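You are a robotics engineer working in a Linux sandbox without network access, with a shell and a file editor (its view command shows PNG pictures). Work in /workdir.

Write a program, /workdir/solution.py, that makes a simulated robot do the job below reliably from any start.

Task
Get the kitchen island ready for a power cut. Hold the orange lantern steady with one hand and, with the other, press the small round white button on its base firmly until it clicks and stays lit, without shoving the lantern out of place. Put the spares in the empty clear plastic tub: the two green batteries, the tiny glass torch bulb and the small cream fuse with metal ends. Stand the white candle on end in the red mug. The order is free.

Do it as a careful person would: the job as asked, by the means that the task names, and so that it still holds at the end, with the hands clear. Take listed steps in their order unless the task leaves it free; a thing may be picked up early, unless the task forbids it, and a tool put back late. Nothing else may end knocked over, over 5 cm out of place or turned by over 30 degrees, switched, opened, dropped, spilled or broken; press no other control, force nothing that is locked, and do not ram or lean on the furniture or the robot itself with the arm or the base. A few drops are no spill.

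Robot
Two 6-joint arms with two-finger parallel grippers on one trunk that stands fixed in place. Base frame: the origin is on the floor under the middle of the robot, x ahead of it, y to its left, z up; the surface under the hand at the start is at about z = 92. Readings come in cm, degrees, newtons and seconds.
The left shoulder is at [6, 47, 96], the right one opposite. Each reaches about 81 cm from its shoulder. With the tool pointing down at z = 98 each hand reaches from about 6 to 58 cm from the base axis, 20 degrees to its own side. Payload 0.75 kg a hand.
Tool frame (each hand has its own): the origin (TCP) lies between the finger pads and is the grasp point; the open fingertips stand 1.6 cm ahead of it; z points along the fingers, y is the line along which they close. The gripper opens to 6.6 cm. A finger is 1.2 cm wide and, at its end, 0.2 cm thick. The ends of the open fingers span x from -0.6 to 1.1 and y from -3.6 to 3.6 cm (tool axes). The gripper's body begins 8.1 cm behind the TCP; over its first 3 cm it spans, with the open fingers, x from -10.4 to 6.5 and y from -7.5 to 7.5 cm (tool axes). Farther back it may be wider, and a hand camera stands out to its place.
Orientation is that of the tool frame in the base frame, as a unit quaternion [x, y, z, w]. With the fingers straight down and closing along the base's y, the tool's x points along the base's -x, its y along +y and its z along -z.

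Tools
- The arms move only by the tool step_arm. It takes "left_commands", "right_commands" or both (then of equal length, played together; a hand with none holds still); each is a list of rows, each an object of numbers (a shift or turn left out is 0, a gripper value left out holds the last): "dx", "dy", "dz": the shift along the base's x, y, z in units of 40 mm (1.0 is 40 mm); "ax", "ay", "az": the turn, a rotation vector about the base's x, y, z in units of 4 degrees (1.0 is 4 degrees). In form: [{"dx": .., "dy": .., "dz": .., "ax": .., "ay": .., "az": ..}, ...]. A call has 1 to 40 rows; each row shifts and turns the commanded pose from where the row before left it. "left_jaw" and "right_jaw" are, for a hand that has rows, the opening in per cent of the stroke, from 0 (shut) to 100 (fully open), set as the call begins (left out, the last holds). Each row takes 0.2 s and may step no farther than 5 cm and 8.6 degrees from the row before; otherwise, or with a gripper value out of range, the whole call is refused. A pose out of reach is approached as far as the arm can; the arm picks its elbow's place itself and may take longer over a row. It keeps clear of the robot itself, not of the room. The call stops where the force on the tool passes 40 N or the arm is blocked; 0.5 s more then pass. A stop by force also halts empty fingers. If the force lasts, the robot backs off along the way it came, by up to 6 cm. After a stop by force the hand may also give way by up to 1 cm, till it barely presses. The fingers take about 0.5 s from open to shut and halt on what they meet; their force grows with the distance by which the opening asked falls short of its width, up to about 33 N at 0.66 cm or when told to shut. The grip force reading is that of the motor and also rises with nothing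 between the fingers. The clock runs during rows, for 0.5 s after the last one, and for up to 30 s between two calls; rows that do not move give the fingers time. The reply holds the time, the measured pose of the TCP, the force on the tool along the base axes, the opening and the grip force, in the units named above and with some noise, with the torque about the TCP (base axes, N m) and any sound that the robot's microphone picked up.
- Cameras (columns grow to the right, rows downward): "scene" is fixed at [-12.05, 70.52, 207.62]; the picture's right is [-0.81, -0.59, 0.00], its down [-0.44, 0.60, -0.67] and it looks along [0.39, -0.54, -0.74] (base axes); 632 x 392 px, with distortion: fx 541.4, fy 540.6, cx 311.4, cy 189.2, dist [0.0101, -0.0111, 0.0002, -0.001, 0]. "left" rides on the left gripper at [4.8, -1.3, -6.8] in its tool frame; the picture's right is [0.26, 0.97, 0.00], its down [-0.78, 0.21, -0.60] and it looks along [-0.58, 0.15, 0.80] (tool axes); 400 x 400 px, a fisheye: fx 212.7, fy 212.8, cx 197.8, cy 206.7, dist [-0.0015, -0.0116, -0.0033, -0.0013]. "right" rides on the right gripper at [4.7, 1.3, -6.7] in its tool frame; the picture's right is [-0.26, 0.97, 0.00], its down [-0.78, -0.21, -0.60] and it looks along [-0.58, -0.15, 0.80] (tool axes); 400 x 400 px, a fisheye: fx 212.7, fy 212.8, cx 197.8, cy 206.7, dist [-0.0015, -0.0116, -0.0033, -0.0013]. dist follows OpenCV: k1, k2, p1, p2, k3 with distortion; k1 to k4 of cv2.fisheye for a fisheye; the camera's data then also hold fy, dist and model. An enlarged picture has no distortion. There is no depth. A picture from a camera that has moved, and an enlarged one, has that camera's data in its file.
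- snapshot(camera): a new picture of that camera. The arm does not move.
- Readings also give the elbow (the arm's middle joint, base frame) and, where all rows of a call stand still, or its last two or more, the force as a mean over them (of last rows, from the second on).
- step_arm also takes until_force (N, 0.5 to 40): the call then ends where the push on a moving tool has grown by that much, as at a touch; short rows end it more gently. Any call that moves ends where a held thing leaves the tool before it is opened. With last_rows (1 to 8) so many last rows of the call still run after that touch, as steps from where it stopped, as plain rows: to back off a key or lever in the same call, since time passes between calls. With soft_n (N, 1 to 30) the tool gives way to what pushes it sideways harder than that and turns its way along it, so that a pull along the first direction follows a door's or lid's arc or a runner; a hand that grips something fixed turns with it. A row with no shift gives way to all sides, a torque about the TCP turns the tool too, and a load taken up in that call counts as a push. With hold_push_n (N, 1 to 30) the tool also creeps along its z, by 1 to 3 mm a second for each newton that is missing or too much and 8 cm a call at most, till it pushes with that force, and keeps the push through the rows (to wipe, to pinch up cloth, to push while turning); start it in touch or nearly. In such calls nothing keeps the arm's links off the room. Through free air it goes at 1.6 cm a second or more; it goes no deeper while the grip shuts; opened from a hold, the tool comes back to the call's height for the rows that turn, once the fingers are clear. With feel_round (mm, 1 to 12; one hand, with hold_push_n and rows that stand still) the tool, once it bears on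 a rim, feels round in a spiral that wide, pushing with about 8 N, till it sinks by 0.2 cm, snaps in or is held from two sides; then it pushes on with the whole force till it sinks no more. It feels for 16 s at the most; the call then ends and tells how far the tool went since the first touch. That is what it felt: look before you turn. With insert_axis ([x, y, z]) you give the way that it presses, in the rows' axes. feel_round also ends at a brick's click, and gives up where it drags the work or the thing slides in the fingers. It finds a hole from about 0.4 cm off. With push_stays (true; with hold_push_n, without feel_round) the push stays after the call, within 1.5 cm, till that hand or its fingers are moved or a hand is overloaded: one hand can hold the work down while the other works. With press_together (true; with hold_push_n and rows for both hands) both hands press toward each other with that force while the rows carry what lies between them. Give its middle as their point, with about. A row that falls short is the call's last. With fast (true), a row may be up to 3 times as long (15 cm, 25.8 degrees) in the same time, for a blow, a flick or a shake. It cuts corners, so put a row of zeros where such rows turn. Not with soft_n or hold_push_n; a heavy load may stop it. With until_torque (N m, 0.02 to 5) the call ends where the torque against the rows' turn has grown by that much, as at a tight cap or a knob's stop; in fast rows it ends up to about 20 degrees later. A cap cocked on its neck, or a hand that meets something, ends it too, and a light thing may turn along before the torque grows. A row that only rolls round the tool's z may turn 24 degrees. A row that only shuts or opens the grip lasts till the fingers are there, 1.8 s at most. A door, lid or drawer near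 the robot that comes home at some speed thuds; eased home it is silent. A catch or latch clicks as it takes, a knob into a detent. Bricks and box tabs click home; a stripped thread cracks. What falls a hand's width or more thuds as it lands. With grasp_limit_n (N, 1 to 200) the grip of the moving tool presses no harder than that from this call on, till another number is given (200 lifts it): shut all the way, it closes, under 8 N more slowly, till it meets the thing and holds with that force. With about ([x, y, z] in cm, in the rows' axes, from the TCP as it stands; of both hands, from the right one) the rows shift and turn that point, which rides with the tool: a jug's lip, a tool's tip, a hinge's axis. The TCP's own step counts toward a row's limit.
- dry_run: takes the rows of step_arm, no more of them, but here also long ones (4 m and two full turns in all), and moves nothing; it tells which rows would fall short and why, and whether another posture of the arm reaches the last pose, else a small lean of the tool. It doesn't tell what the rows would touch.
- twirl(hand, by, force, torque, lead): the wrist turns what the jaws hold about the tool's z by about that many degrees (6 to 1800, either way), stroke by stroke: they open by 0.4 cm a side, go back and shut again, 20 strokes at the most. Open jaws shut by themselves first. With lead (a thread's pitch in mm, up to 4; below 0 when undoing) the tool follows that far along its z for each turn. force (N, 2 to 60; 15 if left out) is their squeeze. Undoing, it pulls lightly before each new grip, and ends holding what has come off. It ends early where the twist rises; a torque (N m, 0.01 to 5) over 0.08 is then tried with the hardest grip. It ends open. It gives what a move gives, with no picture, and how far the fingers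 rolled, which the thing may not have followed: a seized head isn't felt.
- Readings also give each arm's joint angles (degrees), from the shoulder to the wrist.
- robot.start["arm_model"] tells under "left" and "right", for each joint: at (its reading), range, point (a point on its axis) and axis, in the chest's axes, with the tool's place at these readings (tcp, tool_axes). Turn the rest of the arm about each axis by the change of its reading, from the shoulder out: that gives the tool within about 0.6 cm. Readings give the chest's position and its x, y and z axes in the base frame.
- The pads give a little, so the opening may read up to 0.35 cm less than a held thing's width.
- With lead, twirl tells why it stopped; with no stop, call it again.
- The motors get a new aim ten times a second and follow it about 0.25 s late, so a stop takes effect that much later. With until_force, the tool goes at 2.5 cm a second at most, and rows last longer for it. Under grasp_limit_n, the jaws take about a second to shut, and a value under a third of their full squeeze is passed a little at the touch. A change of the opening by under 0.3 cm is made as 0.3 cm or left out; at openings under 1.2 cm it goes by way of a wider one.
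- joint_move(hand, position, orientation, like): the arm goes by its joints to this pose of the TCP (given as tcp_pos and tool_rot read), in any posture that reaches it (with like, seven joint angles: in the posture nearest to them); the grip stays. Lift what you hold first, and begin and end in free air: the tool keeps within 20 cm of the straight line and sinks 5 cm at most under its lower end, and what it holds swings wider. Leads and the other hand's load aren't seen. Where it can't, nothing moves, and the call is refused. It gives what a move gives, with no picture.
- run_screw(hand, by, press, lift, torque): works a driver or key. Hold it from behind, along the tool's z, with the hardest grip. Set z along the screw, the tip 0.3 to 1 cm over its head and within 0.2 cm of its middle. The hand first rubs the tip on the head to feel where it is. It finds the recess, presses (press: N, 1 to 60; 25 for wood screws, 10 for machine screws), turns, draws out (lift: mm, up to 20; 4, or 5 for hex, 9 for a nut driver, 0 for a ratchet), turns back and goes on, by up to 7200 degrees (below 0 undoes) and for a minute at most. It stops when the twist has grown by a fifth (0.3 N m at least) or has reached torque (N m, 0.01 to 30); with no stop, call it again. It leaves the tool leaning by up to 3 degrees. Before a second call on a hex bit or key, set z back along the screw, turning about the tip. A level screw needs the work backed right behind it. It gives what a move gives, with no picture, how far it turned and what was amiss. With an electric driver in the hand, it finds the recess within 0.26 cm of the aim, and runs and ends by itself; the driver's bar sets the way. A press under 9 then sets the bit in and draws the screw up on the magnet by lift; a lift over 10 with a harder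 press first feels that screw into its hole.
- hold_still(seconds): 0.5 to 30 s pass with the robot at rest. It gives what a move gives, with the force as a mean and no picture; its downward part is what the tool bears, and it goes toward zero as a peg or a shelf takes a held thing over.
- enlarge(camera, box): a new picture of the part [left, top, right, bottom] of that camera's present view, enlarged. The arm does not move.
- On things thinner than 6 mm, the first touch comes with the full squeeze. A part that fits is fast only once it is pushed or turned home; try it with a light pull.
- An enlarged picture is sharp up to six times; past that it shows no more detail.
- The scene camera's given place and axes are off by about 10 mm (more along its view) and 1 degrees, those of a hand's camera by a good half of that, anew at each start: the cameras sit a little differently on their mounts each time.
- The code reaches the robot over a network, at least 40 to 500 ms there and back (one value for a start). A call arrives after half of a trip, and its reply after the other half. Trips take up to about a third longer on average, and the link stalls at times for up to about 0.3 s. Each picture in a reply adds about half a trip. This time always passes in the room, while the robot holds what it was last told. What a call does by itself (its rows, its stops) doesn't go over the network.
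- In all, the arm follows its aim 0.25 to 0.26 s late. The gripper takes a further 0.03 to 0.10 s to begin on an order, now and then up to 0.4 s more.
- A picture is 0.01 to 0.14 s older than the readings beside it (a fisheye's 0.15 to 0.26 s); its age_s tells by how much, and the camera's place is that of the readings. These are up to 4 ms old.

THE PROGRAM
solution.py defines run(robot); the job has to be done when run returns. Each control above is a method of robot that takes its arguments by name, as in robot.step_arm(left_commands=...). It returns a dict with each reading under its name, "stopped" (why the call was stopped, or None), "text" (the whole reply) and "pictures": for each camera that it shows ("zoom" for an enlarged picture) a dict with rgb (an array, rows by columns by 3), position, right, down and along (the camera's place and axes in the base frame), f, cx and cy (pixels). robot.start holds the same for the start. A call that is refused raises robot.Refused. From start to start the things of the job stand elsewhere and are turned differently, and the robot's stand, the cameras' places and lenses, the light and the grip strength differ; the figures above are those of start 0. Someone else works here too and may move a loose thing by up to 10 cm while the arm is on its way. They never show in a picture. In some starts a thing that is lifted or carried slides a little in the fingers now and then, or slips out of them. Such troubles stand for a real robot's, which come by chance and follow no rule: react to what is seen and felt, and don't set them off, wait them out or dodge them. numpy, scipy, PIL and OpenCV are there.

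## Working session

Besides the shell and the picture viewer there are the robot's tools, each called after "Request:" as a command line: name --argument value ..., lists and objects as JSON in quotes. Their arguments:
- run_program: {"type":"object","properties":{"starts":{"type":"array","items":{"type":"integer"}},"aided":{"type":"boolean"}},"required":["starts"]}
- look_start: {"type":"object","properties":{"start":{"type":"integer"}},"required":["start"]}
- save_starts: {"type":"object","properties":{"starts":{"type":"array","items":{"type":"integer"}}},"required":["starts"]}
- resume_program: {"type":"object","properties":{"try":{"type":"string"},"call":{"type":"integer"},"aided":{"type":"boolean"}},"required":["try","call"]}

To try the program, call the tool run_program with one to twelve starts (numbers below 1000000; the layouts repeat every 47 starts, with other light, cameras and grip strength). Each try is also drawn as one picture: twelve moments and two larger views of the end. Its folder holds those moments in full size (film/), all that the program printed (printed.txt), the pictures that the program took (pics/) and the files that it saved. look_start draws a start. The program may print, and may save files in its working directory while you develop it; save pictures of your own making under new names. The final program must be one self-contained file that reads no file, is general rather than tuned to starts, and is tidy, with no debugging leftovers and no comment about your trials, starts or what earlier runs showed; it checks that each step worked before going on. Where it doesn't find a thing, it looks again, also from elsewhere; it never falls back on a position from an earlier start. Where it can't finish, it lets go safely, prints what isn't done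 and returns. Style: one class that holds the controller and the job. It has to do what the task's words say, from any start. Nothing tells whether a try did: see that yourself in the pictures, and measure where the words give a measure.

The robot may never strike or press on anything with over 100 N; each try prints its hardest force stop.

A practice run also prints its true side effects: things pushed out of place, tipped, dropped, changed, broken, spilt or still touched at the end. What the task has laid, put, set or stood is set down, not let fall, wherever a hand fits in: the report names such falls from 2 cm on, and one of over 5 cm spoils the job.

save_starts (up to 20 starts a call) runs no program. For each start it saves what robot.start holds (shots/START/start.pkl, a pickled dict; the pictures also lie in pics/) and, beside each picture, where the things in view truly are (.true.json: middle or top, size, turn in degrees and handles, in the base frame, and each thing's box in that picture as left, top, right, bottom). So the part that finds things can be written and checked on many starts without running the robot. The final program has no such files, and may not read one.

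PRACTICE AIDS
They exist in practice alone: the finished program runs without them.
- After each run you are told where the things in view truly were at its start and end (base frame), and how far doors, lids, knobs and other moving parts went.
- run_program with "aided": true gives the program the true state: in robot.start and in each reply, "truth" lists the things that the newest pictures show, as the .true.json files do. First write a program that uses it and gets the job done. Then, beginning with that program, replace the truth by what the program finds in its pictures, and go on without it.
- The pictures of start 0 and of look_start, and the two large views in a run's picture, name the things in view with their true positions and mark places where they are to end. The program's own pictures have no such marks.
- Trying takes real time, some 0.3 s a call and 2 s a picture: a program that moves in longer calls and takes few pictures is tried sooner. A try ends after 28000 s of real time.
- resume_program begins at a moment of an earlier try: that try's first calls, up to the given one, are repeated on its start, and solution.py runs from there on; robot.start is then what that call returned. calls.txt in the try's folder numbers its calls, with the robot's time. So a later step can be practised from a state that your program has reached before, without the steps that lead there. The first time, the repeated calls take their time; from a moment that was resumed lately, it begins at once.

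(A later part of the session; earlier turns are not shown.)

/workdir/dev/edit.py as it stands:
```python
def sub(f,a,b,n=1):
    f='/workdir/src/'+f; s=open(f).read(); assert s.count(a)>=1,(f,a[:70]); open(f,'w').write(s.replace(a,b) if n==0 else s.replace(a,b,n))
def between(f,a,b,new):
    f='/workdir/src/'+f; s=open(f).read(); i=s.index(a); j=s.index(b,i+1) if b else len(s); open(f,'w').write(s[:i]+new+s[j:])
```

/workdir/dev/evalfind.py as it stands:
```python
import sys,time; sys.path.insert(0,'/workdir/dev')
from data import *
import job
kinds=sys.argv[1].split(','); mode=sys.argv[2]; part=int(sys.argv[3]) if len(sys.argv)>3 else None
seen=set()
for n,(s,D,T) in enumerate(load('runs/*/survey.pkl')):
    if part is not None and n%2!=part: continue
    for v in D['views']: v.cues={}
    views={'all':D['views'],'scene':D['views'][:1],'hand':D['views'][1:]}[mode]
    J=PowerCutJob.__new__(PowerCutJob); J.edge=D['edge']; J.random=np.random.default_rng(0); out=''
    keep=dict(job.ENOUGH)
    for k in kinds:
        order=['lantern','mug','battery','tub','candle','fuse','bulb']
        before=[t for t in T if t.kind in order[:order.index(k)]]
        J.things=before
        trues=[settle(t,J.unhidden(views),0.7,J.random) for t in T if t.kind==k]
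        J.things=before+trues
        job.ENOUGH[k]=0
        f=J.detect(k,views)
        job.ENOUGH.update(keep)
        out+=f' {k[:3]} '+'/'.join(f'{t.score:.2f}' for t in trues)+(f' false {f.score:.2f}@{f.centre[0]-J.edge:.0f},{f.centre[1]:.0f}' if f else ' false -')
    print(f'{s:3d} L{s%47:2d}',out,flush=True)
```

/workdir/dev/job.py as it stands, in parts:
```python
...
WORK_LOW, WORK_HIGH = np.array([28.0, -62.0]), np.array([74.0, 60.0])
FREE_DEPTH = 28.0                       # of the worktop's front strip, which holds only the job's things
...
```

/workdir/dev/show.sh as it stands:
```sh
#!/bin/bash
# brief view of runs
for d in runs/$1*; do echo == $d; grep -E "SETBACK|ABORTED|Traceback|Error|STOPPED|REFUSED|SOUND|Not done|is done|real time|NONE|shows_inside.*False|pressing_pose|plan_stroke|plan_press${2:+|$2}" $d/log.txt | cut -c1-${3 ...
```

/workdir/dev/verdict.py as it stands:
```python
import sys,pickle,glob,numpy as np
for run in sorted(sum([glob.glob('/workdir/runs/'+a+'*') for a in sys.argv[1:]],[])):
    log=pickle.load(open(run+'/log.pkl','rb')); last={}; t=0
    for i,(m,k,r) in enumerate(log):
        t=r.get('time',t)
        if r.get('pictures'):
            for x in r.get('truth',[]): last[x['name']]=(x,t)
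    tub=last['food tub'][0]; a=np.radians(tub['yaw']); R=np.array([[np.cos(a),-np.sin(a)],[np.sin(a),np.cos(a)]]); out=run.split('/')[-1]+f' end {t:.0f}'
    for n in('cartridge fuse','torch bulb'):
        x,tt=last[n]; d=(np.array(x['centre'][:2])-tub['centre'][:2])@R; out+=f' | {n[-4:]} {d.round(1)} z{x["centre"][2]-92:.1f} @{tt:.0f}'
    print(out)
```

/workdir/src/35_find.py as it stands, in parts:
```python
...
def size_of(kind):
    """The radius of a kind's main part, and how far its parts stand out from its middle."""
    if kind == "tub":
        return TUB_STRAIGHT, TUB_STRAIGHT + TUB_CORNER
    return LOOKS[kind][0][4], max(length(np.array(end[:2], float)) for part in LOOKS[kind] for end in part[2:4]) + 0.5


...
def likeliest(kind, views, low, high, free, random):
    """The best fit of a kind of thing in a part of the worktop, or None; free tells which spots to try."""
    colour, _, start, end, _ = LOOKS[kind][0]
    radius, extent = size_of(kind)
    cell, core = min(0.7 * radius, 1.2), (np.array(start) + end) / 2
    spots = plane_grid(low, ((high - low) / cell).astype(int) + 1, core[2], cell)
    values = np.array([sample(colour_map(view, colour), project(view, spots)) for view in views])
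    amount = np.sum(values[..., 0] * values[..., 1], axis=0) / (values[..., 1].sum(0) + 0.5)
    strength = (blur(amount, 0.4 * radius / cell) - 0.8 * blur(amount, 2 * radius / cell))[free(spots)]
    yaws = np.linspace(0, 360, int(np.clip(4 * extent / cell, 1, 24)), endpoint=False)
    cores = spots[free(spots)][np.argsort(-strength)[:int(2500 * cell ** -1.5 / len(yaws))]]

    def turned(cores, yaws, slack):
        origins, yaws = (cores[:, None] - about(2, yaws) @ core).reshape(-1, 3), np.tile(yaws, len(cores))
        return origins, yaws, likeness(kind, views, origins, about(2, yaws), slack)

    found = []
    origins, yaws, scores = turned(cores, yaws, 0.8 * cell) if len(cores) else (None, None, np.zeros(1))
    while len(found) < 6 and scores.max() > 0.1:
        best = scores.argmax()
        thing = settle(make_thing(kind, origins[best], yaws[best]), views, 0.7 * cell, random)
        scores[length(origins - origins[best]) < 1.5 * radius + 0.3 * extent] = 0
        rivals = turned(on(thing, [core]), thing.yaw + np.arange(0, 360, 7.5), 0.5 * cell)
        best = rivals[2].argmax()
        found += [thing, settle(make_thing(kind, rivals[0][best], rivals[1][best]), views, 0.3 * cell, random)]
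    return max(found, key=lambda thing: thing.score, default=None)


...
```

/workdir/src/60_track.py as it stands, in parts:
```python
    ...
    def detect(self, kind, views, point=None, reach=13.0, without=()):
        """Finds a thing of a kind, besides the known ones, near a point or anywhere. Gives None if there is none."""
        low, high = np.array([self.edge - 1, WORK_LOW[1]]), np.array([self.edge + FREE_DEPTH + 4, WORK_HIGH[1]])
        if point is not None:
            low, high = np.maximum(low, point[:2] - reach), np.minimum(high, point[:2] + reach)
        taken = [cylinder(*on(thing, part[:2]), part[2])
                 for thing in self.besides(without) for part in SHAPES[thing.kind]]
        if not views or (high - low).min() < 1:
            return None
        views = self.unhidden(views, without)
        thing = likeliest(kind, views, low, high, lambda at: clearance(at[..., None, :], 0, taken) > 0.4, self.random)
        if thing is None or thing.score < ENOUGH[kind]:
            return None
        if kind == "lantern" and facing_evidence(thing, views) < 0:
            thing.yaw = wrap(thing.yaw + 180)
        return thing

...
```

```bash
cd /workdir; PYTHONPATH=dev python3 - <<'E'
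from edit import sub
sub('35_find.py','''    return max(found, key=lambda thing: thing.score, default=None)
''','''    within = [thing for thing in found if np.all(np.abs(thing.centre[:2] - (low + high) / 2) < (high - low) / 2 + 1.5)]
    return max(within, key=lambda thing: thing.score, default=None)
''')
sub('60_track.py','''        low, high = np.array([self.edge - 1, WORK_LOW[1]]), np.array([self.edge + FREE_DEPTH + 4, WORK_HIGH[1]])
''','''        deepest = self.edge + FREE_DEPTH + 3 - size_of(kind)[0]
        low, high = np.array([self.edge - 1, WORK_LOW[1]]), np.array([deepest, WORK_HIGH[1]])
''')
E
bash dev/build.sh; sed -i "s/before=\[t for t in T if t.kind in order\[:order.index(k)\]\]/before=[settle(t,views,0.7,J.random) for t in T if t.kind in order[:order.index(k)]]/" dev/evalfind.py
time (python3 dev/evalfind.py tub,bulb all 0 > /tmp/e0.txt & python3 dev/evalfind.py tub,bulb all 1 > /tmp/e1.txt; wait); cat /tmp/e0.txt /tmp/e1.txt | sort -k2 | sed 's/ false /|/g' | awk '!s[$1]++'
```

```text
  0 L 0  tub 0.77|0.25@5,-35 bul 0.73|0.32@1,60
  1 L 1  tub 0.71|0.26@7,21 bul |0.60@19,9
 49 L 2  tub 0.68|0.22@5,-36 bul 0.65|0.32@-0,58
  2 L 2  tub 0.68|0.30@12,-35 bul 0.73|0.32@8,-21
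 97 L 3  tub 0.67|0.24@3,-60 bul 0.66|0.33@30,13
 98 L 4  tub 0.62|0.43@8,-35 bul 0.65|0.46@22,-59
  4 L 4  tub 0.67|0.31@6,-49 bul 0.61|0.31@29,39
  5 L 5  tub 0.66|0.30@8,-30 bul 0.68|0.36@16,-2
 52 L 5  tub 0.71|0.28@5,9 bul 0.55|0.37@15,-3
  6 L 6  tub 0.66|0.21@6,-10 bul 0.74|0.44@22,-20
  7 L 7  tub 0.67|0.21@24,-15 bul 0.71|0.41@27,-33
 55 L 8  tub 0.61|0.39@7,25 bul 0.60|0.24@0,-18
  9 L 9  tub 0.68|0.41@6,-62 bul 0.68|0.32@14,-57
 10 L10  tub 0.67|0.27@12,-35 bul 0.70|0.41@26,-18
 11 L11  tub 0.61|0.32@24,-26 bul 0.68|0.40@7,-61
105 L11  tub 0.65|0.19@5,-11 bul 0.75|0.31@30,22
 12 L12  tub 0.74|0.36@6,-43 bul 0.68|0.46@0,-31
 13 L13  tub 0.62|0.24@6,-37 bul 0.68|0.51@8,-61
 14 L14  tub 0.61|0.22@12,-57 bul 0.62|0.26@7,35
 15 L15  tub 0.65|0.22@10,18 bul 0.61|0.42@4,-16
 16 L16  tub 0.81|0.30@7,-16 bul 0.69|0.35@1,-24
 17 L17  tub 0.68|0.30@25,-8 bul 0.72|0.29@29,-21
 18 L18  tub 0.65|0.26@8,-24 bul 0.76|0.30@2,-25
112 L18  tub 0.71|0.28@9,-41 bul 0.60|0.39@1,-45
113 L19  tub 0.57|0.26@28,-6 bul 0.66|0.30@-0,-22
 20 L20  tub 0.61|0.23@6,7 bul 0.67|0.38@13,-4
114 L20  tub 0.66|0.29@8,-26 bul 0.62|0.30@0,14
 21 L21  tub 0.57|0.29@7,-35 bul 0.70|0.35@29,-15
116 L22  tub 0.68|0.31@6,-17 bul 0.69|0.37@25,-4
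117 L23  tub 0.77|0.30@7,-6 bul 0.60|0.37@1,-1
 25 L25  tub 0.71|0.28@5,-36 bul 0.70|0.28@-0,-55
 26 L26  tub 0.76|0.31@6,-28 bul 0.65|0.37@30,51
121 L27  tub 0.67|0.30@7,-54 bul 0.61|0.37@11,-9
 28 L28  tub 0.61|0.30@7,-19 bul 0.70|0.34@-2,60
122 L28  tub 0.67|0.32@6,-24 bul 0.72|0.29@29,51
 76 L29  tub 0.66|0.25@6,-7 bul 0.72|0.29@-0,-61
 29 L29  tub 0.80|0.22@6,3 bul 0.71|0.27@2,51
 31 L31  tub 0.59|0.28@7,-7 bul 0.77|0.34@30,44
 33 L33  tub 0.58|0.22@22,13 bul 0.68|0.40@1,-5
real	3m15.476s
user	5m6.550s
sys	0m8.251s
```

Request:
run_program --starts '[113,141,151,154,165,171,173,174]' --aided true

```text
start 113: the program ran to its end; ended at 676 s after 392 calls; force stops 0; side effects: none; picture: runs/026_start113/film.png
truly, at the start (base frame, cm): wind-up lantern middle [54.1, -10.4, 105.4], turned 58.0 degrees; lantern switch middle [59.5, -13.8, 96.5], slid to -0.0 (shut 0.0, open 0.4); torch battery middle [48.1, 27.5, 95.0], turned -143.0 degrees; food tub middle [53.7, 7.3, 95.5], turned 81.0 degrees; torch battery middle [57.8, 18.6, 95.0], turned 18.0 degrees; torch bulb middle [43.3, -11.4, 92.6], turned 27.0 degrees; cartridge fuse middle [44.7, 10.3, 92.7], turned -177.0 degrees; household candle middle [37.9, -33.0, 93.0], turned 176.0 degrees; red mug middle [54.9, -26.8, 96.5], turned -103.0 degrees; lantern crank middle [58.8, -2.8, 95.5], turned to 0.0 degrees (shut 0.0, open 360.0); sugar cane stick middle [64.2, 43.0, 93.4], turned -176.0 degrees
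truly, at the end (base frame, cm): wind-up lantern middle [54.3, -10.3, 105.4], turned 57.0 degrees; lantern switch middle [59.6, -13.7, 96.5], slid to -0.0 (shut 0.0, open 0.4); torch battery middle [51.8, 5.9, 95.4], turned -76.0 degrees; food tub middle [53.2, 7.8, 95.5], turned 85.0 degrees; torch battery middle [51.1, 10.4, 95.4], turned 3.0 degrees; torch bulb middle [55.8, 11.1, 93.0], turned 62.0 degrees; cartridge fuse middle [55.2, 6.3, 93.1], turned -165.0 degrees; household candle middle [55.7, -25.2, 100.6], turned -97.0 degrees; red mug middle [54.9, -26.8, 96.5], turned -103.0 degrees
truly, parts that move: lantern switch slides from 0 (shut) to 4 (open) mm: -0 at the start, -0 to 4 on the way, -0 at the end; lantern crank turns from 0 (shut) to 360 (open) degrees: 0 at the start, 0 to 0.4 on the way, 0.4 at the end; island bowl cupboard left drawer slides from 0 (shut) to 300 (open) mm: 0 at the start, 0 to 0 on the way, 0 at the end; island bowl cupboard right drawer slides from 0 (shut) to 300 (open) mm: 0 at the start, 0 to 0 on the way, 0 at the end; island gadget cupboard right drawer slides from 0 (shut) to 300 (open) mm: 0 at the start, 0 to 0 on the way, 0 at the end; island gadget cupboard left drawer slides from 0 (shut) to 300 (open) mm: 0 at the start, 0 to 0 on the way, 0 at the end

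start 141: the program ran to its end; ended at 665 s after 315 calls; force stops 0; side effects: none; picture: runs/026_start141/film.png
truly, at the start (base frame, cm): wind-up lantern middle [50.4, -5.7, 105.4], turned 166.0 degrees; lantern switch middle [52.0, 0.5, 96.5], slid to -0.0 (shut 0.0, open 0.4); torch battery middle [40.3, 36.5, 95.0], turned -170.0 degrees; food tub middle [48.6, 16.7, 95.5], turned -78.0 degrees; torch battery middle [50.4, 39.7, 95.0], turned 106.0 degrees; torch bulb middle [44.0, 27.0, 92.6], turned -65.0 degrees; cartridge fuse middle [33.8, 26.2, 92.7], turned 15.0 degrees; household candle middle [34.2, -14.4, 93.0], turned -152.0 degrees; red mug middle [41.3, -32.7, 96.5], turned -53.0 degrees; lantern crank middle [41.8, -3.5, 95.5], turned to 0.0 degrees (shut 0.0, open 360.0); island gadget cupboard right drawer middle [46.8, -51.7, 76.8], slid to 0.0 (shut 0.0, open 30.0); fried plantain piece middle [67.6, -38.4, 93.9], turned 90.0 degrees
truly, at the end (base frame, cm): wind-up lantern middle [50.7, -6.4, 105.4], turned 163.0 degrees; lantern switch middle [52.6, -0.3, 96.5], slid to -0.0 (shut 0.0, open 0.4); torch battery middle [48.5, 17.9, 95.4], turned 148.0 degrees; food tub middle [48.8, 16.5, 95.5], turned -78.0 degrees; torch battery middle [49.9, 13.8, 95.4], turned 99.0 degrees; torch bulb middle [52.2, 14.0, 93.0], turned 24.0 degrees; cartridge fuse middle [51.7, 18.6, 93.1], turned 18.0 degrees; household candle middle [41.4, -31.5, 100.6], turned -110.0 degrees; red mug middle [41.3, -32.7, 96.5], turned -53.0 degrees
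truly, parts that move: lantern switch slides from 0 (shut) to 4 (open) mm: -0 at the start, -0 to 4 on the way, -0 at the end; lantern crank turns from 0 (shut) to 360 (open) degrees: 0 at the start, -0.1 to 0 on the way, -0.1 at the end; island gadget cupboard right drawer slides from 0 (shut) to 300 (open) mm: 0 at the start, 0 to 0 on the way, 0 at the end; island bowl cupboard right drawer slides from 0 (shut) to 300 (open) mm: 0 at the start, 0 to 0 on the way, 0 at the end; island gadget cupboard left drawer slides from 0 (shut) to 300 (open) mm: 0 at the start, 0 to 0 on the way, 0 at the end; island bowl cupboard left drawer slides from 0 (shut) to 300 (open) mm: 0 at the start, 0 to 0 on the way, 0 at the end; citrus press lever turns from 0 (shut) to 80 (open) degrees: -0 at the start, -0 to -0 on the way, -0 at the end

start 151: the program ran to its end; ended at 515 s after 246 calls; force stops 0; side effects: none; picture: runs/026_start151/film.png
truly, at the start (base frame, cm): wind-up lantern middle [50.5, -12.4, 105.4], turned -44.0 degrees; torch battery middle [37.8, 12.8, 95.0], turned -16.0 degrees; food tub middle [54.1, 6.0, 95.5], turned -24.0 degrees; torch battery middle [58.7, 25.6, 95.0], turned 49.0 degrees; torch bulb middle [40.1, 0.0, 92.6], turned -32.0 degrees; cartridge fuse middle [36.1, 6.2, 92.7], turned 3.0 degrees; household candle middle [39.0, -17.7, 93.0], turned -4.0 degrees; red mug middle [50.7, -40.6, 96.5], turned -53.0 degrees; sugar cane stick middle [64.2, 43.0, 93.4], turned -176.0 degrees; sugar cane stick middle [67.8, 43.0, 93.4], turned -4.0 degrees; lantern crank middle [56.9, -18.6, 95.5], turned to 0.0 degrees (shut 0.0, open 360.0); juice glass middle [67.0, -33.0, 96.8], turned 90.0 degrees
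truly, at the end (base frame, cm): wind-up lantern middle [50.5, -12.3, 105.4], turned -44.0 degrees; lantern switch middle [46.0, -16.9, 96.5], slid to -0.0 (shut 0.0, open 0.4); torch battery middle [52.1, 8.6, 95.4], turned -24.0 degrees; food tub middle [54.1, 6.0, 95.5], turned -24.0 degrees; torch battery middle [55.7, 7.3, 95.4], turned 46.0 degrees; torch bulb middle [54.1, 2.5, 93.0], turned 54.0 degrees; household candle middle [49.7, -39.6, 100.6], turned -124.0 degrees; red mug middle [50.7, -40.6, 96.5], turned -53.0 degrees
truly, parts that move: lantern crank turns from 0 (shut) to 360 (open) degrees: 0 at the start, 0 to 0.2 on the way, 0.2 at the end; lantern switch slides from 0 (shut) to 4 (open) mm: -0 at the start, -0 to 4 on the way, -0 at the end; island bowl cupboard left drawer slides from 0 (shut) to 300 (open) mm: 0 at the start, 0 to 0 on the way, 0 at the end; cane mill crank turns from 0 (shut) to 360 (open) degrees: -0 at the start, -0 to -0 on the way, -0 at the end; island bowl cupboard right drawer slides from 0 (shut) to 300 (open) mm: 0 at the start, 0 to 0 on the way, 0 at the end; island gadget cupboard left drawer slides from 0 (shut) to 300 (open) mm: 0 at the start, 0 to 0 on the way, 0 at the end; coconut grater crank turns from 0 (shut) to 360 (open) degrees: 0 at the start, 0 to 0 on the way, 0 at the end

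start 154: the program ran to its end; ended at 423 s after 255 calls; force stops 0; side effects: none; picture: runs/026_start154/film.png
truly, at the start (base frame, cm): wind-up lantern middle [49.5, -10.9, 105.4], turned -70.0 degrees; lantern switch middle [43.5, -13.0, 96.5], slid to -0.0 (shut 0.0, open 0.4); torch battery middle [37.6, 32.5, 95.0], turned -79.0 degrees; food tub middle [51.7, 20.5, 95.5], turned -87.0 degrees; torch battery middle [42.8, 38.4, 95.0], turned -156.0 degrees; torch bulb middle [34.9, 4.7, 92.6], turned 41.0 degrees; cartridge fuse middle [33.2, 24.8, 92.7], turned 88.0 degrees; household candle middle [33.9, -15.1, 93.0], turned -14.0 degrees; red mug middle [41.0, -34.0, 96.5], turned -57.0 degrees; lantern crank middle [52.5, -19.3, 95.5], turned to 0.0 degrees (shut 0.0, open 360.0); island gadget cupboard right drawer middle [46.8, -51.7, 76.8], slid to 0.0 (shut 0.0, open 30.0); coconut piece middle [63.7, 19.3, 93.1], turned 96.0 degrees; coconut piece middle [63.7, 24.7, 93.1], turned 105.0 degrees; juice glass middle [63.0, 5.0, 96.8], turned 90.0 degrees; fried plantain piece middle [67.6, -38.4, 93.9], turned 90.0 degrees; juice glass middle [62.0, 40.0, 96.8], turned 90.0 degrees
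truly, at the end (base frame, cm): wind-up lantern middle [49.5, -11.0, 105.4], turned -69.0 degrees; lantern switch middle [43.6, -13.3, 96.5], slid to -0.0 (shut 0.0, open 0.4); torch battery middle [50.3, 21.2, 95.4], turned -97.0 degrees; food tub middle [52.1, 20.4, 95.5], turned -87.0 degrees; torch battery middle [55.1, 21.6, 95.4], turned 132.0 degrees; household candle middle [40.3, -32.4, 100.6], turned -139.0 degrees; red mug middle [41.0, -34.0, 96.5], turned -57.0 degrees; sugar cane stick middle [59.2, 58.0, 93.4], turned -176.0 degrees; juice glass middle [62.0, 40.0, 96.8], turned 90.0 degrees
truly, parts that move: lantern switch slides from 0 (shut) to 4 (open) mm: -0 at the start, -0 to 4 on the way, -0 at the end; lantern crank turns from 0 (shut) to 360 (open) degrees: 0 at the start, 0 to 0.1 on the way, 0.1 at the end; island gadget cupboard right drawer slides from 0 (shut) to 300 (open) mm: 0 at the start, 0 to 0 on the way, 0 at the end; island gadget cupboard left drawer slides from 0 (shut) to 300 (open) mm: 0 at the start, 0 to 0 on the way, 0 at the end

start 165: the program ran to its end; ended at 593 s after 283 calls; force stops 0; side effects: none; picture: runs/026_start165/film.png
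truly, at the start (base frame, cm): wind-up lantern middle [48.2, -18.6, 105.4], turned 106.0 degrees; lantern switch middle [54.3, -16.8, 96.5], slid to -0.0 (shut 0.0, open 0.4); torch battery middle [33.8, 1.3, 95.0], turned 75.0 degrees; food tub middle [49.8, 0.3, 95.5], turned 119.0 degrees; torch battery middle [45.3, 24.6, 95.0], turned 26.0 degrees; torch bulb middle [38.6, 6.3, 92.6], turned 142.0 degrees; cartridge fuse middle [32.5, -9.3, 92.7], turned 89.0 degrees; household candle middle [37.0, -22.2, 93.0], turned -175.0 degrees; red mug middle [43.9, -49.1, 96.5], turned 180.0 degrees; lantern crank middle [45.7, -10.0, 95.5], turned to 0.0 degrees (shut 0.0, open 360.0); sugar cane stick middle [59.2, 38.0, 93.4], turned -176.0 degrees; sugar cane stick middle [62.8, 38.0, 93.4], turned -4.0 degrees; juice glass middle [63.0, -15.0, 96.8], turned 90.0 degrees; juice glass middle [65.0, 60.0, 96.8], turned 90.0 degrees
truly, at the end (base frame, cm): wind-up lantern middle [47.5, -18.0, 105.4], turned 106.0 degrees; lantern switch middle [53.6, -16.2, 96.5], slid to -0.0 (shut 0.0, open 0.4); torch battery middle [52.5, 2.2, 95.4], turned 119.0 degrees; food tub middle [49.8, 0.3, 95.5], turned 119.0 degrees; torch battery middle [48.0, 0.6, 95.4], turned 49.0 degrees; torch bulb middle [51.1, -3.0, 93.0], turned -148.0 degrees; cartridge fuse middle [52.9, -1.0, 93.1], turned 65.0 degrees; household candle middle [46.1, -49.6, 100.6], turned -155.0 degrees; red mug middle [43.9, -49.1, 96.5], turned 180.0 degrees
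truly, parts that move: lantern switch slides from 0 (shut) to 4 (open) mm: -0 at the start, -0 to 4 on the way, -0 at the end; lantern crank turns from 0 (shut) to 360 (open) degrees: 0 at the start, 0 to 0 on the way, 0 at the end; island bowl cupboard left drawer slides from 0 (shut) to 300 (open) mm: 0 at the start, 0 to 0 on the way, 0 at the end; cane mill crank turns from 0 (shut) to 360 (open) degrees: -0 at the start, -0 to -0 on the way, -0 at the end; island bowl cupboard right drawer slides from 0 (shut) to 300 (open) mm: 0 at the start, 0 to 0 on the way, 0 at the end; island gadget cupboard left drawer slides from 0 (shut) to 300 (open) mm: 0 at the start, 0 to 0 on the way, 0 at the end; island gadget cupboard right drawer slides from 0 (shut) to 300 (open) mm: 0 at the start, 0 to 0 on the way, 0 at the end; citrus press lever turns from 0 (shut) to 80 (open) degrees: -0 at the start, -0 to -0 on the way, -0 at the end

start 171: the program ran to its end; ended at 506 s after 267 calls; force stops 0; side effects: none; picture: runs/026_start171/film.png
truly, at the start (base frame, cm): wind-up lantern middle [48.8, -20.5, 105.4], turned 146.0 degrees; lantern switch middle [52.3, -15.2, 96.5], slid to -0.0 (shut 0.0, open 0.4); torch battery middle [44.0, 34.4, 95.0], turned 81.0 degrees; food tub middle [51.3, 9.1, 95.5], turned -15.0 degrees; torch battery middle [47.3, 25.1, 95.0], turned 71.0 degrees; torch bulb middle [33.3, 18.4, 92.6], turned 113.0 degrees; cartridge fuse middle [40.8, 8.7, 92.7], turned -12.0 degrees; household candle middle [37.3, -16.3, 93.0], turned 174.0 degrees; red mug middle [52.5, -44.3, 96.5], turned 102.0 degrees; sugar cane stick middle [59.2, 48.0, 93.4], turned -176.0 degrees; lantern crank middle [41.4, -15.6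, 95.5], turned to 0.0 degrees (shut 0.0, open 360.0); sugar cane stick middle [62.8, 48.0, 93.4], turned -4.0 degrees; juice glass middle [62.0, 30.0, 96.8], turned 90.0 degrees; juice glass middle [62.0, -28.0, 96.8], turned 90.0 degrees; sugar cane stick middle [66.8, 48.0, 93.4], turned -4.0 degrees; fried plantain piece middle [67.6, -48.4, 93.9], turned 90.0 degrees
truly, at the end (base frame, cm): wind-up lantern middle [48.9, -20.4, 105.4], turned 146.0 degrees; lantern switch middle [52.5, -15.2, 96.5], slid to -0.0 (shut 0.0, open 0.4); torch battery middle [54.9, 10.1, 95.4], turned 17.0 degrees; food tub middle [51.3, 9.1, 95.5], turned -15.0 degrees; torch battery middle [50.1, 10.0, 95.4], turned 45.0 degrees; cartridge fuse middle [51.7, 5.7, 93.1], turned 62.0 degrees; household candle middle [53.0, -46.2, 100.6], turned -130.0 degrees; red mug middle [52.5, -44.3, 96.5], turned 102.0 degrees; lantern crank middle [41.6, -15.4, 95.5], turned to 0.0 degrees (shut 0.0, open 360.0)
truly, parts that move: lantern switch slides from 0 (shut) to 4 (open) mm: -0 at the start, -0 to 4 on the way, -0 at the end; lantern crank turns from 0 (shut) to 360 (open) degrees: 0 at the start, 0 to 0 on the way, 0 at the end; island gadget cupboard right drawer slides from 0 (shut) to 300 (open) mm: 0 at the start, 0 to 0 on the way, 0 at the end; island bowl cupboard right drawer slides from 0 (shut) to 300 (open) mm: 0 at the start, 0 to 0 on the way, 0 at the end; island gadget cupboard left drawer slides from 0 (shut) to 300 (open) mm: 0 at the start, 0 to 0 on the way, 0 at the end

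start 173: the program ran to its end; ended at 527 s after 251 calls; force stops 0; side effects: none; picture: runs/026_start173/film.png
truly, at the start (base frame, cm): wind-up lantern middle [47.6, -2.1, 105.4], turned 24.0 degrees; lantern switch middle [50.2, -7.9, 96.5], slid to -0.0 (shut 0.0, open 0.4); torch battery middle [36.3, 18.9, 95.0], turned 4.0 degrees; food tub middle [55.9, 15.7, 95.5], turned 32.0 degrees; torch battery middle [52.5, 44.1, 95.0], turned -65.0 degrees; torch bulb middle [36.8, 4.2, 92.6], turned -47.0 degrees; cartridge fuse middle [37.0, 12.7, 92.7], turned 135.0 degrees; household candle middle [36.9, -17.2, 93.0], turned -3.0 degrees; red mug middle [49.3, -34.3, 96.5], turned -69.0 degrees; lantern crank middle [55.7, 1.5, 95.5], turned to 0.0 degrees (shut 0.0, open 360.0)
truly, at the end (base frame, cm): wind-up lantern middle [47.4, -2.1, 105.4], turned 23.0 degrees; lantern switch middle [49.9, -7.9, 96.5], slid to -0.0 (shut 0.0, open 0.4); torch battery middle [55.2, 18.2, 95.4], turned 64.0 degrees; food tub middle [55.9, 15.7, 95.5], turned 32.0 degrees; torch battery middle [54.4, 13.8, 95.4], turned -80.0 degrees; torch bulb middle [58.3, 12.8, 93.0], turned -137.0 degrees; cartridge fuse middle [59.4, 15.4, 93.1], turned 49.0 degrees; household candle middle [49.1, -32.4, 100.6], turned -153.0 degrees; red mug middle [49.3, -34.3, 96.5], turned -69.0 degrees
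truly, parts that move: lantern switch slides from 0 (shut) to 4 (open) mm: -0 at the start, -0 to 4 on the way, -0 at the end; lantern crank turns from 0 (shut) to 360 (open) degrees: 0 at the start, 0 to 0 on the way, -0 at the end; island bowl cupboard right drawer slides from 0 (shut) to 300 (open) mm: 0 at the start, 0 to 0 on the way, 0 at the end; island gadget cupboard left drawer slides from 0 (shut) to 300 (open) mm: 0 at the start, 0 to 0 on the way, 0 at the end; island bowl cupboard left drawer slides from 0 (shut) to 300 (open) mm: 0 at the start, 0 to 0 on the way, 0 at the end

start 174: the program ran to its end; ended at 457 s after 244 calls; force stops 0; side effects: none; picture: runs/026_start174/film.png
truly, at the start (base frame, cm): wind-up lantern middle [56.3, -4.3, 105.4], turned -174.0 degrees; lantern switch middle [55.6, 2.0, 96.5], slid to -0.0 (shut 0.0, open 0.4); torch battery middle [56.7, 30.1, 95.0], turned -179.0 degrees; food tub middle [55.2, 20.4, 95.5], turned 179.0 degrees; torch battery middle [42.3, 38.8, 95.0], turned -2.0 degrees; torch bulb middle [38.5, 14.5, 92.6], turned -45.0 degrees; cartridge fuse middle [45.0, 20.4, 92.7], turned -26.0 degrees; household candle middle [36.6, -3.4, 93.0], turned 179.0 degrees; red mug middle [54.6, -19.8, 96.5], turned -87.0 degrees; lantern crank middle [47.5, -5.2, 95.5], turned to 0.0 degrees (shut 0.0, open 360.0); island gadget cupboard right drawer middle [51.8, -51.7, 76.8], slid to 0.0 (shut 0.0, open 30.0)
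truly, at the end (base frame, cm): wind-up lantern middle [56.3, -4.4, 105.4], turned -175.0 degrees; lantern switch middle [55.7, 1.9, 96.5], slid to -0.0 (shut 0.0, open 0.4); torch battery middle [56.7, 18.0, 95.4], turned -171.0 degrees; food tub middle [55.2, 20.4, 95.5], turned 179.0 degrees; torch battery middle [53.3, 21.6, 95.4], turned -156.0 degrees; torch bulb middle [59.3, 21.6, 93.0], turned -152.0 degrees; cartridge fuse middle [57.8, 21.3, 93.1], turned 34.0 degrees; household candle middle [55.8, -17.6, 100.6], turned -105.0 degrees; red mug middle [54.6, -19.8, 96.5], turned -87.0 degrees
truly, parts that move: lantern switch slides from 0 (shut) to 4 (open) mm: -0 at the start, -0 to 4 on the way, -0 at the end; lantern crank turns from 0 (shut) to 360 (open) degrees: 0 at the start, 0 to 0 on the way, -0 at the end; island gadget cupboard right drawer slides from 0 (shut) to 300 (open) mm: 0 at the start, 0 to 0 on the way, 0 at the end; island gadget cupboard left drawer slides from 0 (shut) to 300 (open) mm: 0 at the start, 0 to 0 on the way, 0 at the end; island bowl cupboard right drawer slides from 0 (shut) to 300 (open) mm: 0 at the start, 0 to 0 on the way, 0 at the end
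```

```bash
cd /workdir; python3 dev/verdict.py 026; bash dev/show.sh 026 2>/dev/null | cut -c1-170 | head -80
```

```text
026_start113 end 675 | fuse [-1.3 -2.1] z1.1 @675 | bulb [ 3.5 -2.3] z1.0 @675
026_start141 end 664 | fuse [-1.5  3.3] z1.1 @664 | bulb [3.2 2.8] z1.0 @664
026_start151 end 515 | fuse [ 0.1 -0.9] z1.1 @512 | bulb [ 1.4 -3.2] z1.0 @515
026_start154 end 422 | fuse [ 2.5 -1.7] z1.1 @357 | bulb [1.9 2.2] z1.0 @357
026_start165 end 592 | fuse [-2.6 -2.1] z1.1 @592 | bulb [-3.5  0.5] z1.0 @592
026_start171 end 505 | fuse [ 1.3 -3.2] z1.1 @505 | bulb [ 3.3 -0.7] z1.0 @422
026_start173 end 526 | fuse [ 2.8 -2.1] z1.1 @526 | bulb [ 0.5 -3.7] z1.0 @526
026_start174 end 457 | fuse [-2.6 -0.9] z1.1 @457 | bulb [-4.1 -1.3] z1.0 @457
== runs/026_start113
  63    117s SETBACK the bulb does not show where it was
  83    155s SETBACK the grip on the bulb failed
 111    210s   shows_inside bulb(57.3,8.8,0.0,-75) False err(0.9,-1.7,-44) z1.0 t67
 143    265s   shows_inside bulb(57.3,8.8,0.0,-75) False err(1.0,-1.7,-44) z1.0 t67
 215    378s  plan_press none
 215    378s  pressing_pose lantern(54.7,-10.3,0.0,58) -> lantern(54.7,-10.3,0.0,234)
 217    378s  plan_stroke right 16/30 lift 0 cost 1.1 y_z 0.94
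 244    447s  plan_stroke right 16/16 lift 0 cost 0.6 y_z 0.78
 269    490s  plan_press left 2.4 push [0.12 0.43 0.89] q [-59.  28.  90.  90.  24.  24.] hold z [-0.95 -0.01 -0.32] q [ 31.   9.  80.  41.  26. -42.]
   SOUND 297 heard click
 321    561s  plan_stroke right 9/28 lift 0 cost 0.9 y_z 0.24
 344    598s  plan_stroke right 14/20 lift 0 cost 1.0 y_z -0.94
 367    641s  plan_stroke right 6/6 lift 0 cost 1.3 y_z -0.62
The job is done.
real time 1723 cpu 93
== runs/026_start141
  85    191s   shows_inside bulb(54.3,13.6,0.0,-74) False err(2.3,-0.7,-7) z1.0 t67
  90    204s SETBACK the battery does not show where it was
 178    370s SETBACK the candle's end cannot be seen
 220    459s  plan_press none
 220    459s  pressing_pose lantern(52.0,-6.2,0.0,166) -> lantern(52.0,-6.2,0.0,243)
 221    459s  plan_stroke left 5/13 lift 0 cost 3.4 y_z -0.95
 221    459s  plan_stroke right 13/13 lift 0 cost 0.6 y_z 0.55
 244    522s  plan_press left 2.2 push [0.22 0.37 0.9 ] q [-65.  23. 100.  91.  34.  15.] hold z [-0.95  0.   -0.33] q [ 32.  11.  79.  54.  34. 121.]
   SOUND 268 heard click
 291    610s  plan_stroke left 3/13 lift 0 cost 5.5 y_z 0.97
 291    610s  plan_stroke right 13/13 lift 0 cost 0.5 y_z 0.52
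The job is done.
real time 1605 cpu 75
== runs/026_start151
 150    329s SETBACK the candle's end cannot be seen
 193    418s  plan_press right 3.8 push [0.14 0.44 0.89] q [ 22.  -3. 136. 115.  32.  -6.] hold z [0.98 0.02 0.21] q [-58.  33.  69. 149.  27.  32.]
 193    418s  pressing_pose lantern(49.9,-12.6,0.0,-45) -> lantern(49.9,-12.6,0.0,-45)
 194    418s  plan_press right 3.9 push [ 0.19 -0.48  0.86] q [ 23.  -4. 135. 106.  29. 145.] hold z [0.95 0.16 0.27] q [ -61.   36.   65.  135.   35.
   SOUND 220 heard click
The job is done.
real time 1257 cpu 62
== runs/026_start154
 202    340s  plan_press right 3.3 push [0.34 0.33 0.88] q [  63.    3.  128.  -94.   41. -111.] hold z [0.96 0.17 0.2 ] q [ -48.   30.   74. -154.   
 202    340s  pressing_pose lantern(49.7,-10.9,0.0,-71) -> lantern(49.7,-10.9,0.0,-71)
 204    340s  plan_press right 3.4 push [0.34 0.35 0.87] q [  62.    2.  128.  -92.   39. -113.] hold z [0.97 0.13 0.21] q [ -48.   30.   73. -149.   
   SOUND 229 heard click
The job is done.
real time 1103 cpu 65
== runs/026_start165
 148    314s SETBACK the candle's end cannot be seen
 188    392s  plan_press none
 188    392s  pressing_pose lantern(48.8,-17.7,0.0,107) -> lantern(48.8,-17.7,0.0,216)
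 189    392s  plan_stroke right 19/19 lift 0 cost 0.4 y_z 0.82
 214    460s  plan_press left 2.7 push [ 0.02 -0.54  0.84] q [ -65.   35.   84.  106.   33. -148.] hold z [-0.89 -0.01 -0.46] q [ 36.  -7.  94. -13.  
   SOUND 238 heard click
 260    545s  plan_stroke right 17/17 lift 0 cost 0.5 y_z 0.80
The job is done.
real time 1518 cpu 86
== runs/026_start171
 178    324s  plan_press none
 178    324s  pressing_pose lantern(49.3,-20.7,0.0,146) -> lantern(49.3,-20.7,0.0,198)
 179    324s  plan_stroke right 9/9 lift 0 cost 0.5 y_z -0.04
 200    386s  plan_press left 3.3 push [ 0.06 -0.58  0.81] q [ -60.   36.   82.  121.   22. -157.] hold z [-0.88  0.   -0.48] q [  41.   -7.   95.  -3
   SOUND 224 heard click
 245    466s  plan_stroke right 9/9 lift 0 cost 0.5 y_z 0.05
The job is done.
real time 1293 cpu 90
== runs/026_start173
  63    152s   route NONE
  63    152s SETBACK the left arm has no clear way
   STOPPED 95 stopped in row 5 (left hand): the held thing left the tool; the commanded pose is now the measured one
  97    227s SETBACK the battery has slipped out of the left hand
 158    347s   shows_inside bulb(58.6,12.0,0.0,133) False err(0.3,-0.8,0) z1.0 t45
 197    429s  plan_press right 6.2 push [0.86 0.02 0.52] q [24. 26. 79. 40. 53. 62.] hold z [ 0.01 -0.96 -0.28] q [-43.  22.  65. -48.  29. 140.]
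 197    429s  pressing_pose lantern(47.9,-2.9,0.0,24) -> lantern(47.9,-2.9,0.0,24)
 198    429s  plan_press right 6.0 push [ 0.84 -0.12  0.53] q [24. 28. 75. 39. 58. 75.] hold z [ 0.05 -0.96 -0.26] q [-44.  21.  67. -47.  26. 139.]
   SOUND 226 heard click
The job is done.
real time 1314 cpu 68
== runs/026_start174
  84    177s   shows_inside bulb(59.7,22.1,0.0,109) False err(0.4,0.5,-9) z1.0 t23
 117    232s   shows_inside bulb(59.7,22.1,0.0,109) False err(0.4,0.5,-9) z1.0 t23
 189    370s  plan_press left 8.3 push [ 0.83 -0.13  0.54] q [ -35.   30.   72.  -17.   40. -106.] hold z [-0.97 -0.05 -0.26] q [ 53.  28.  54. -63.  
```

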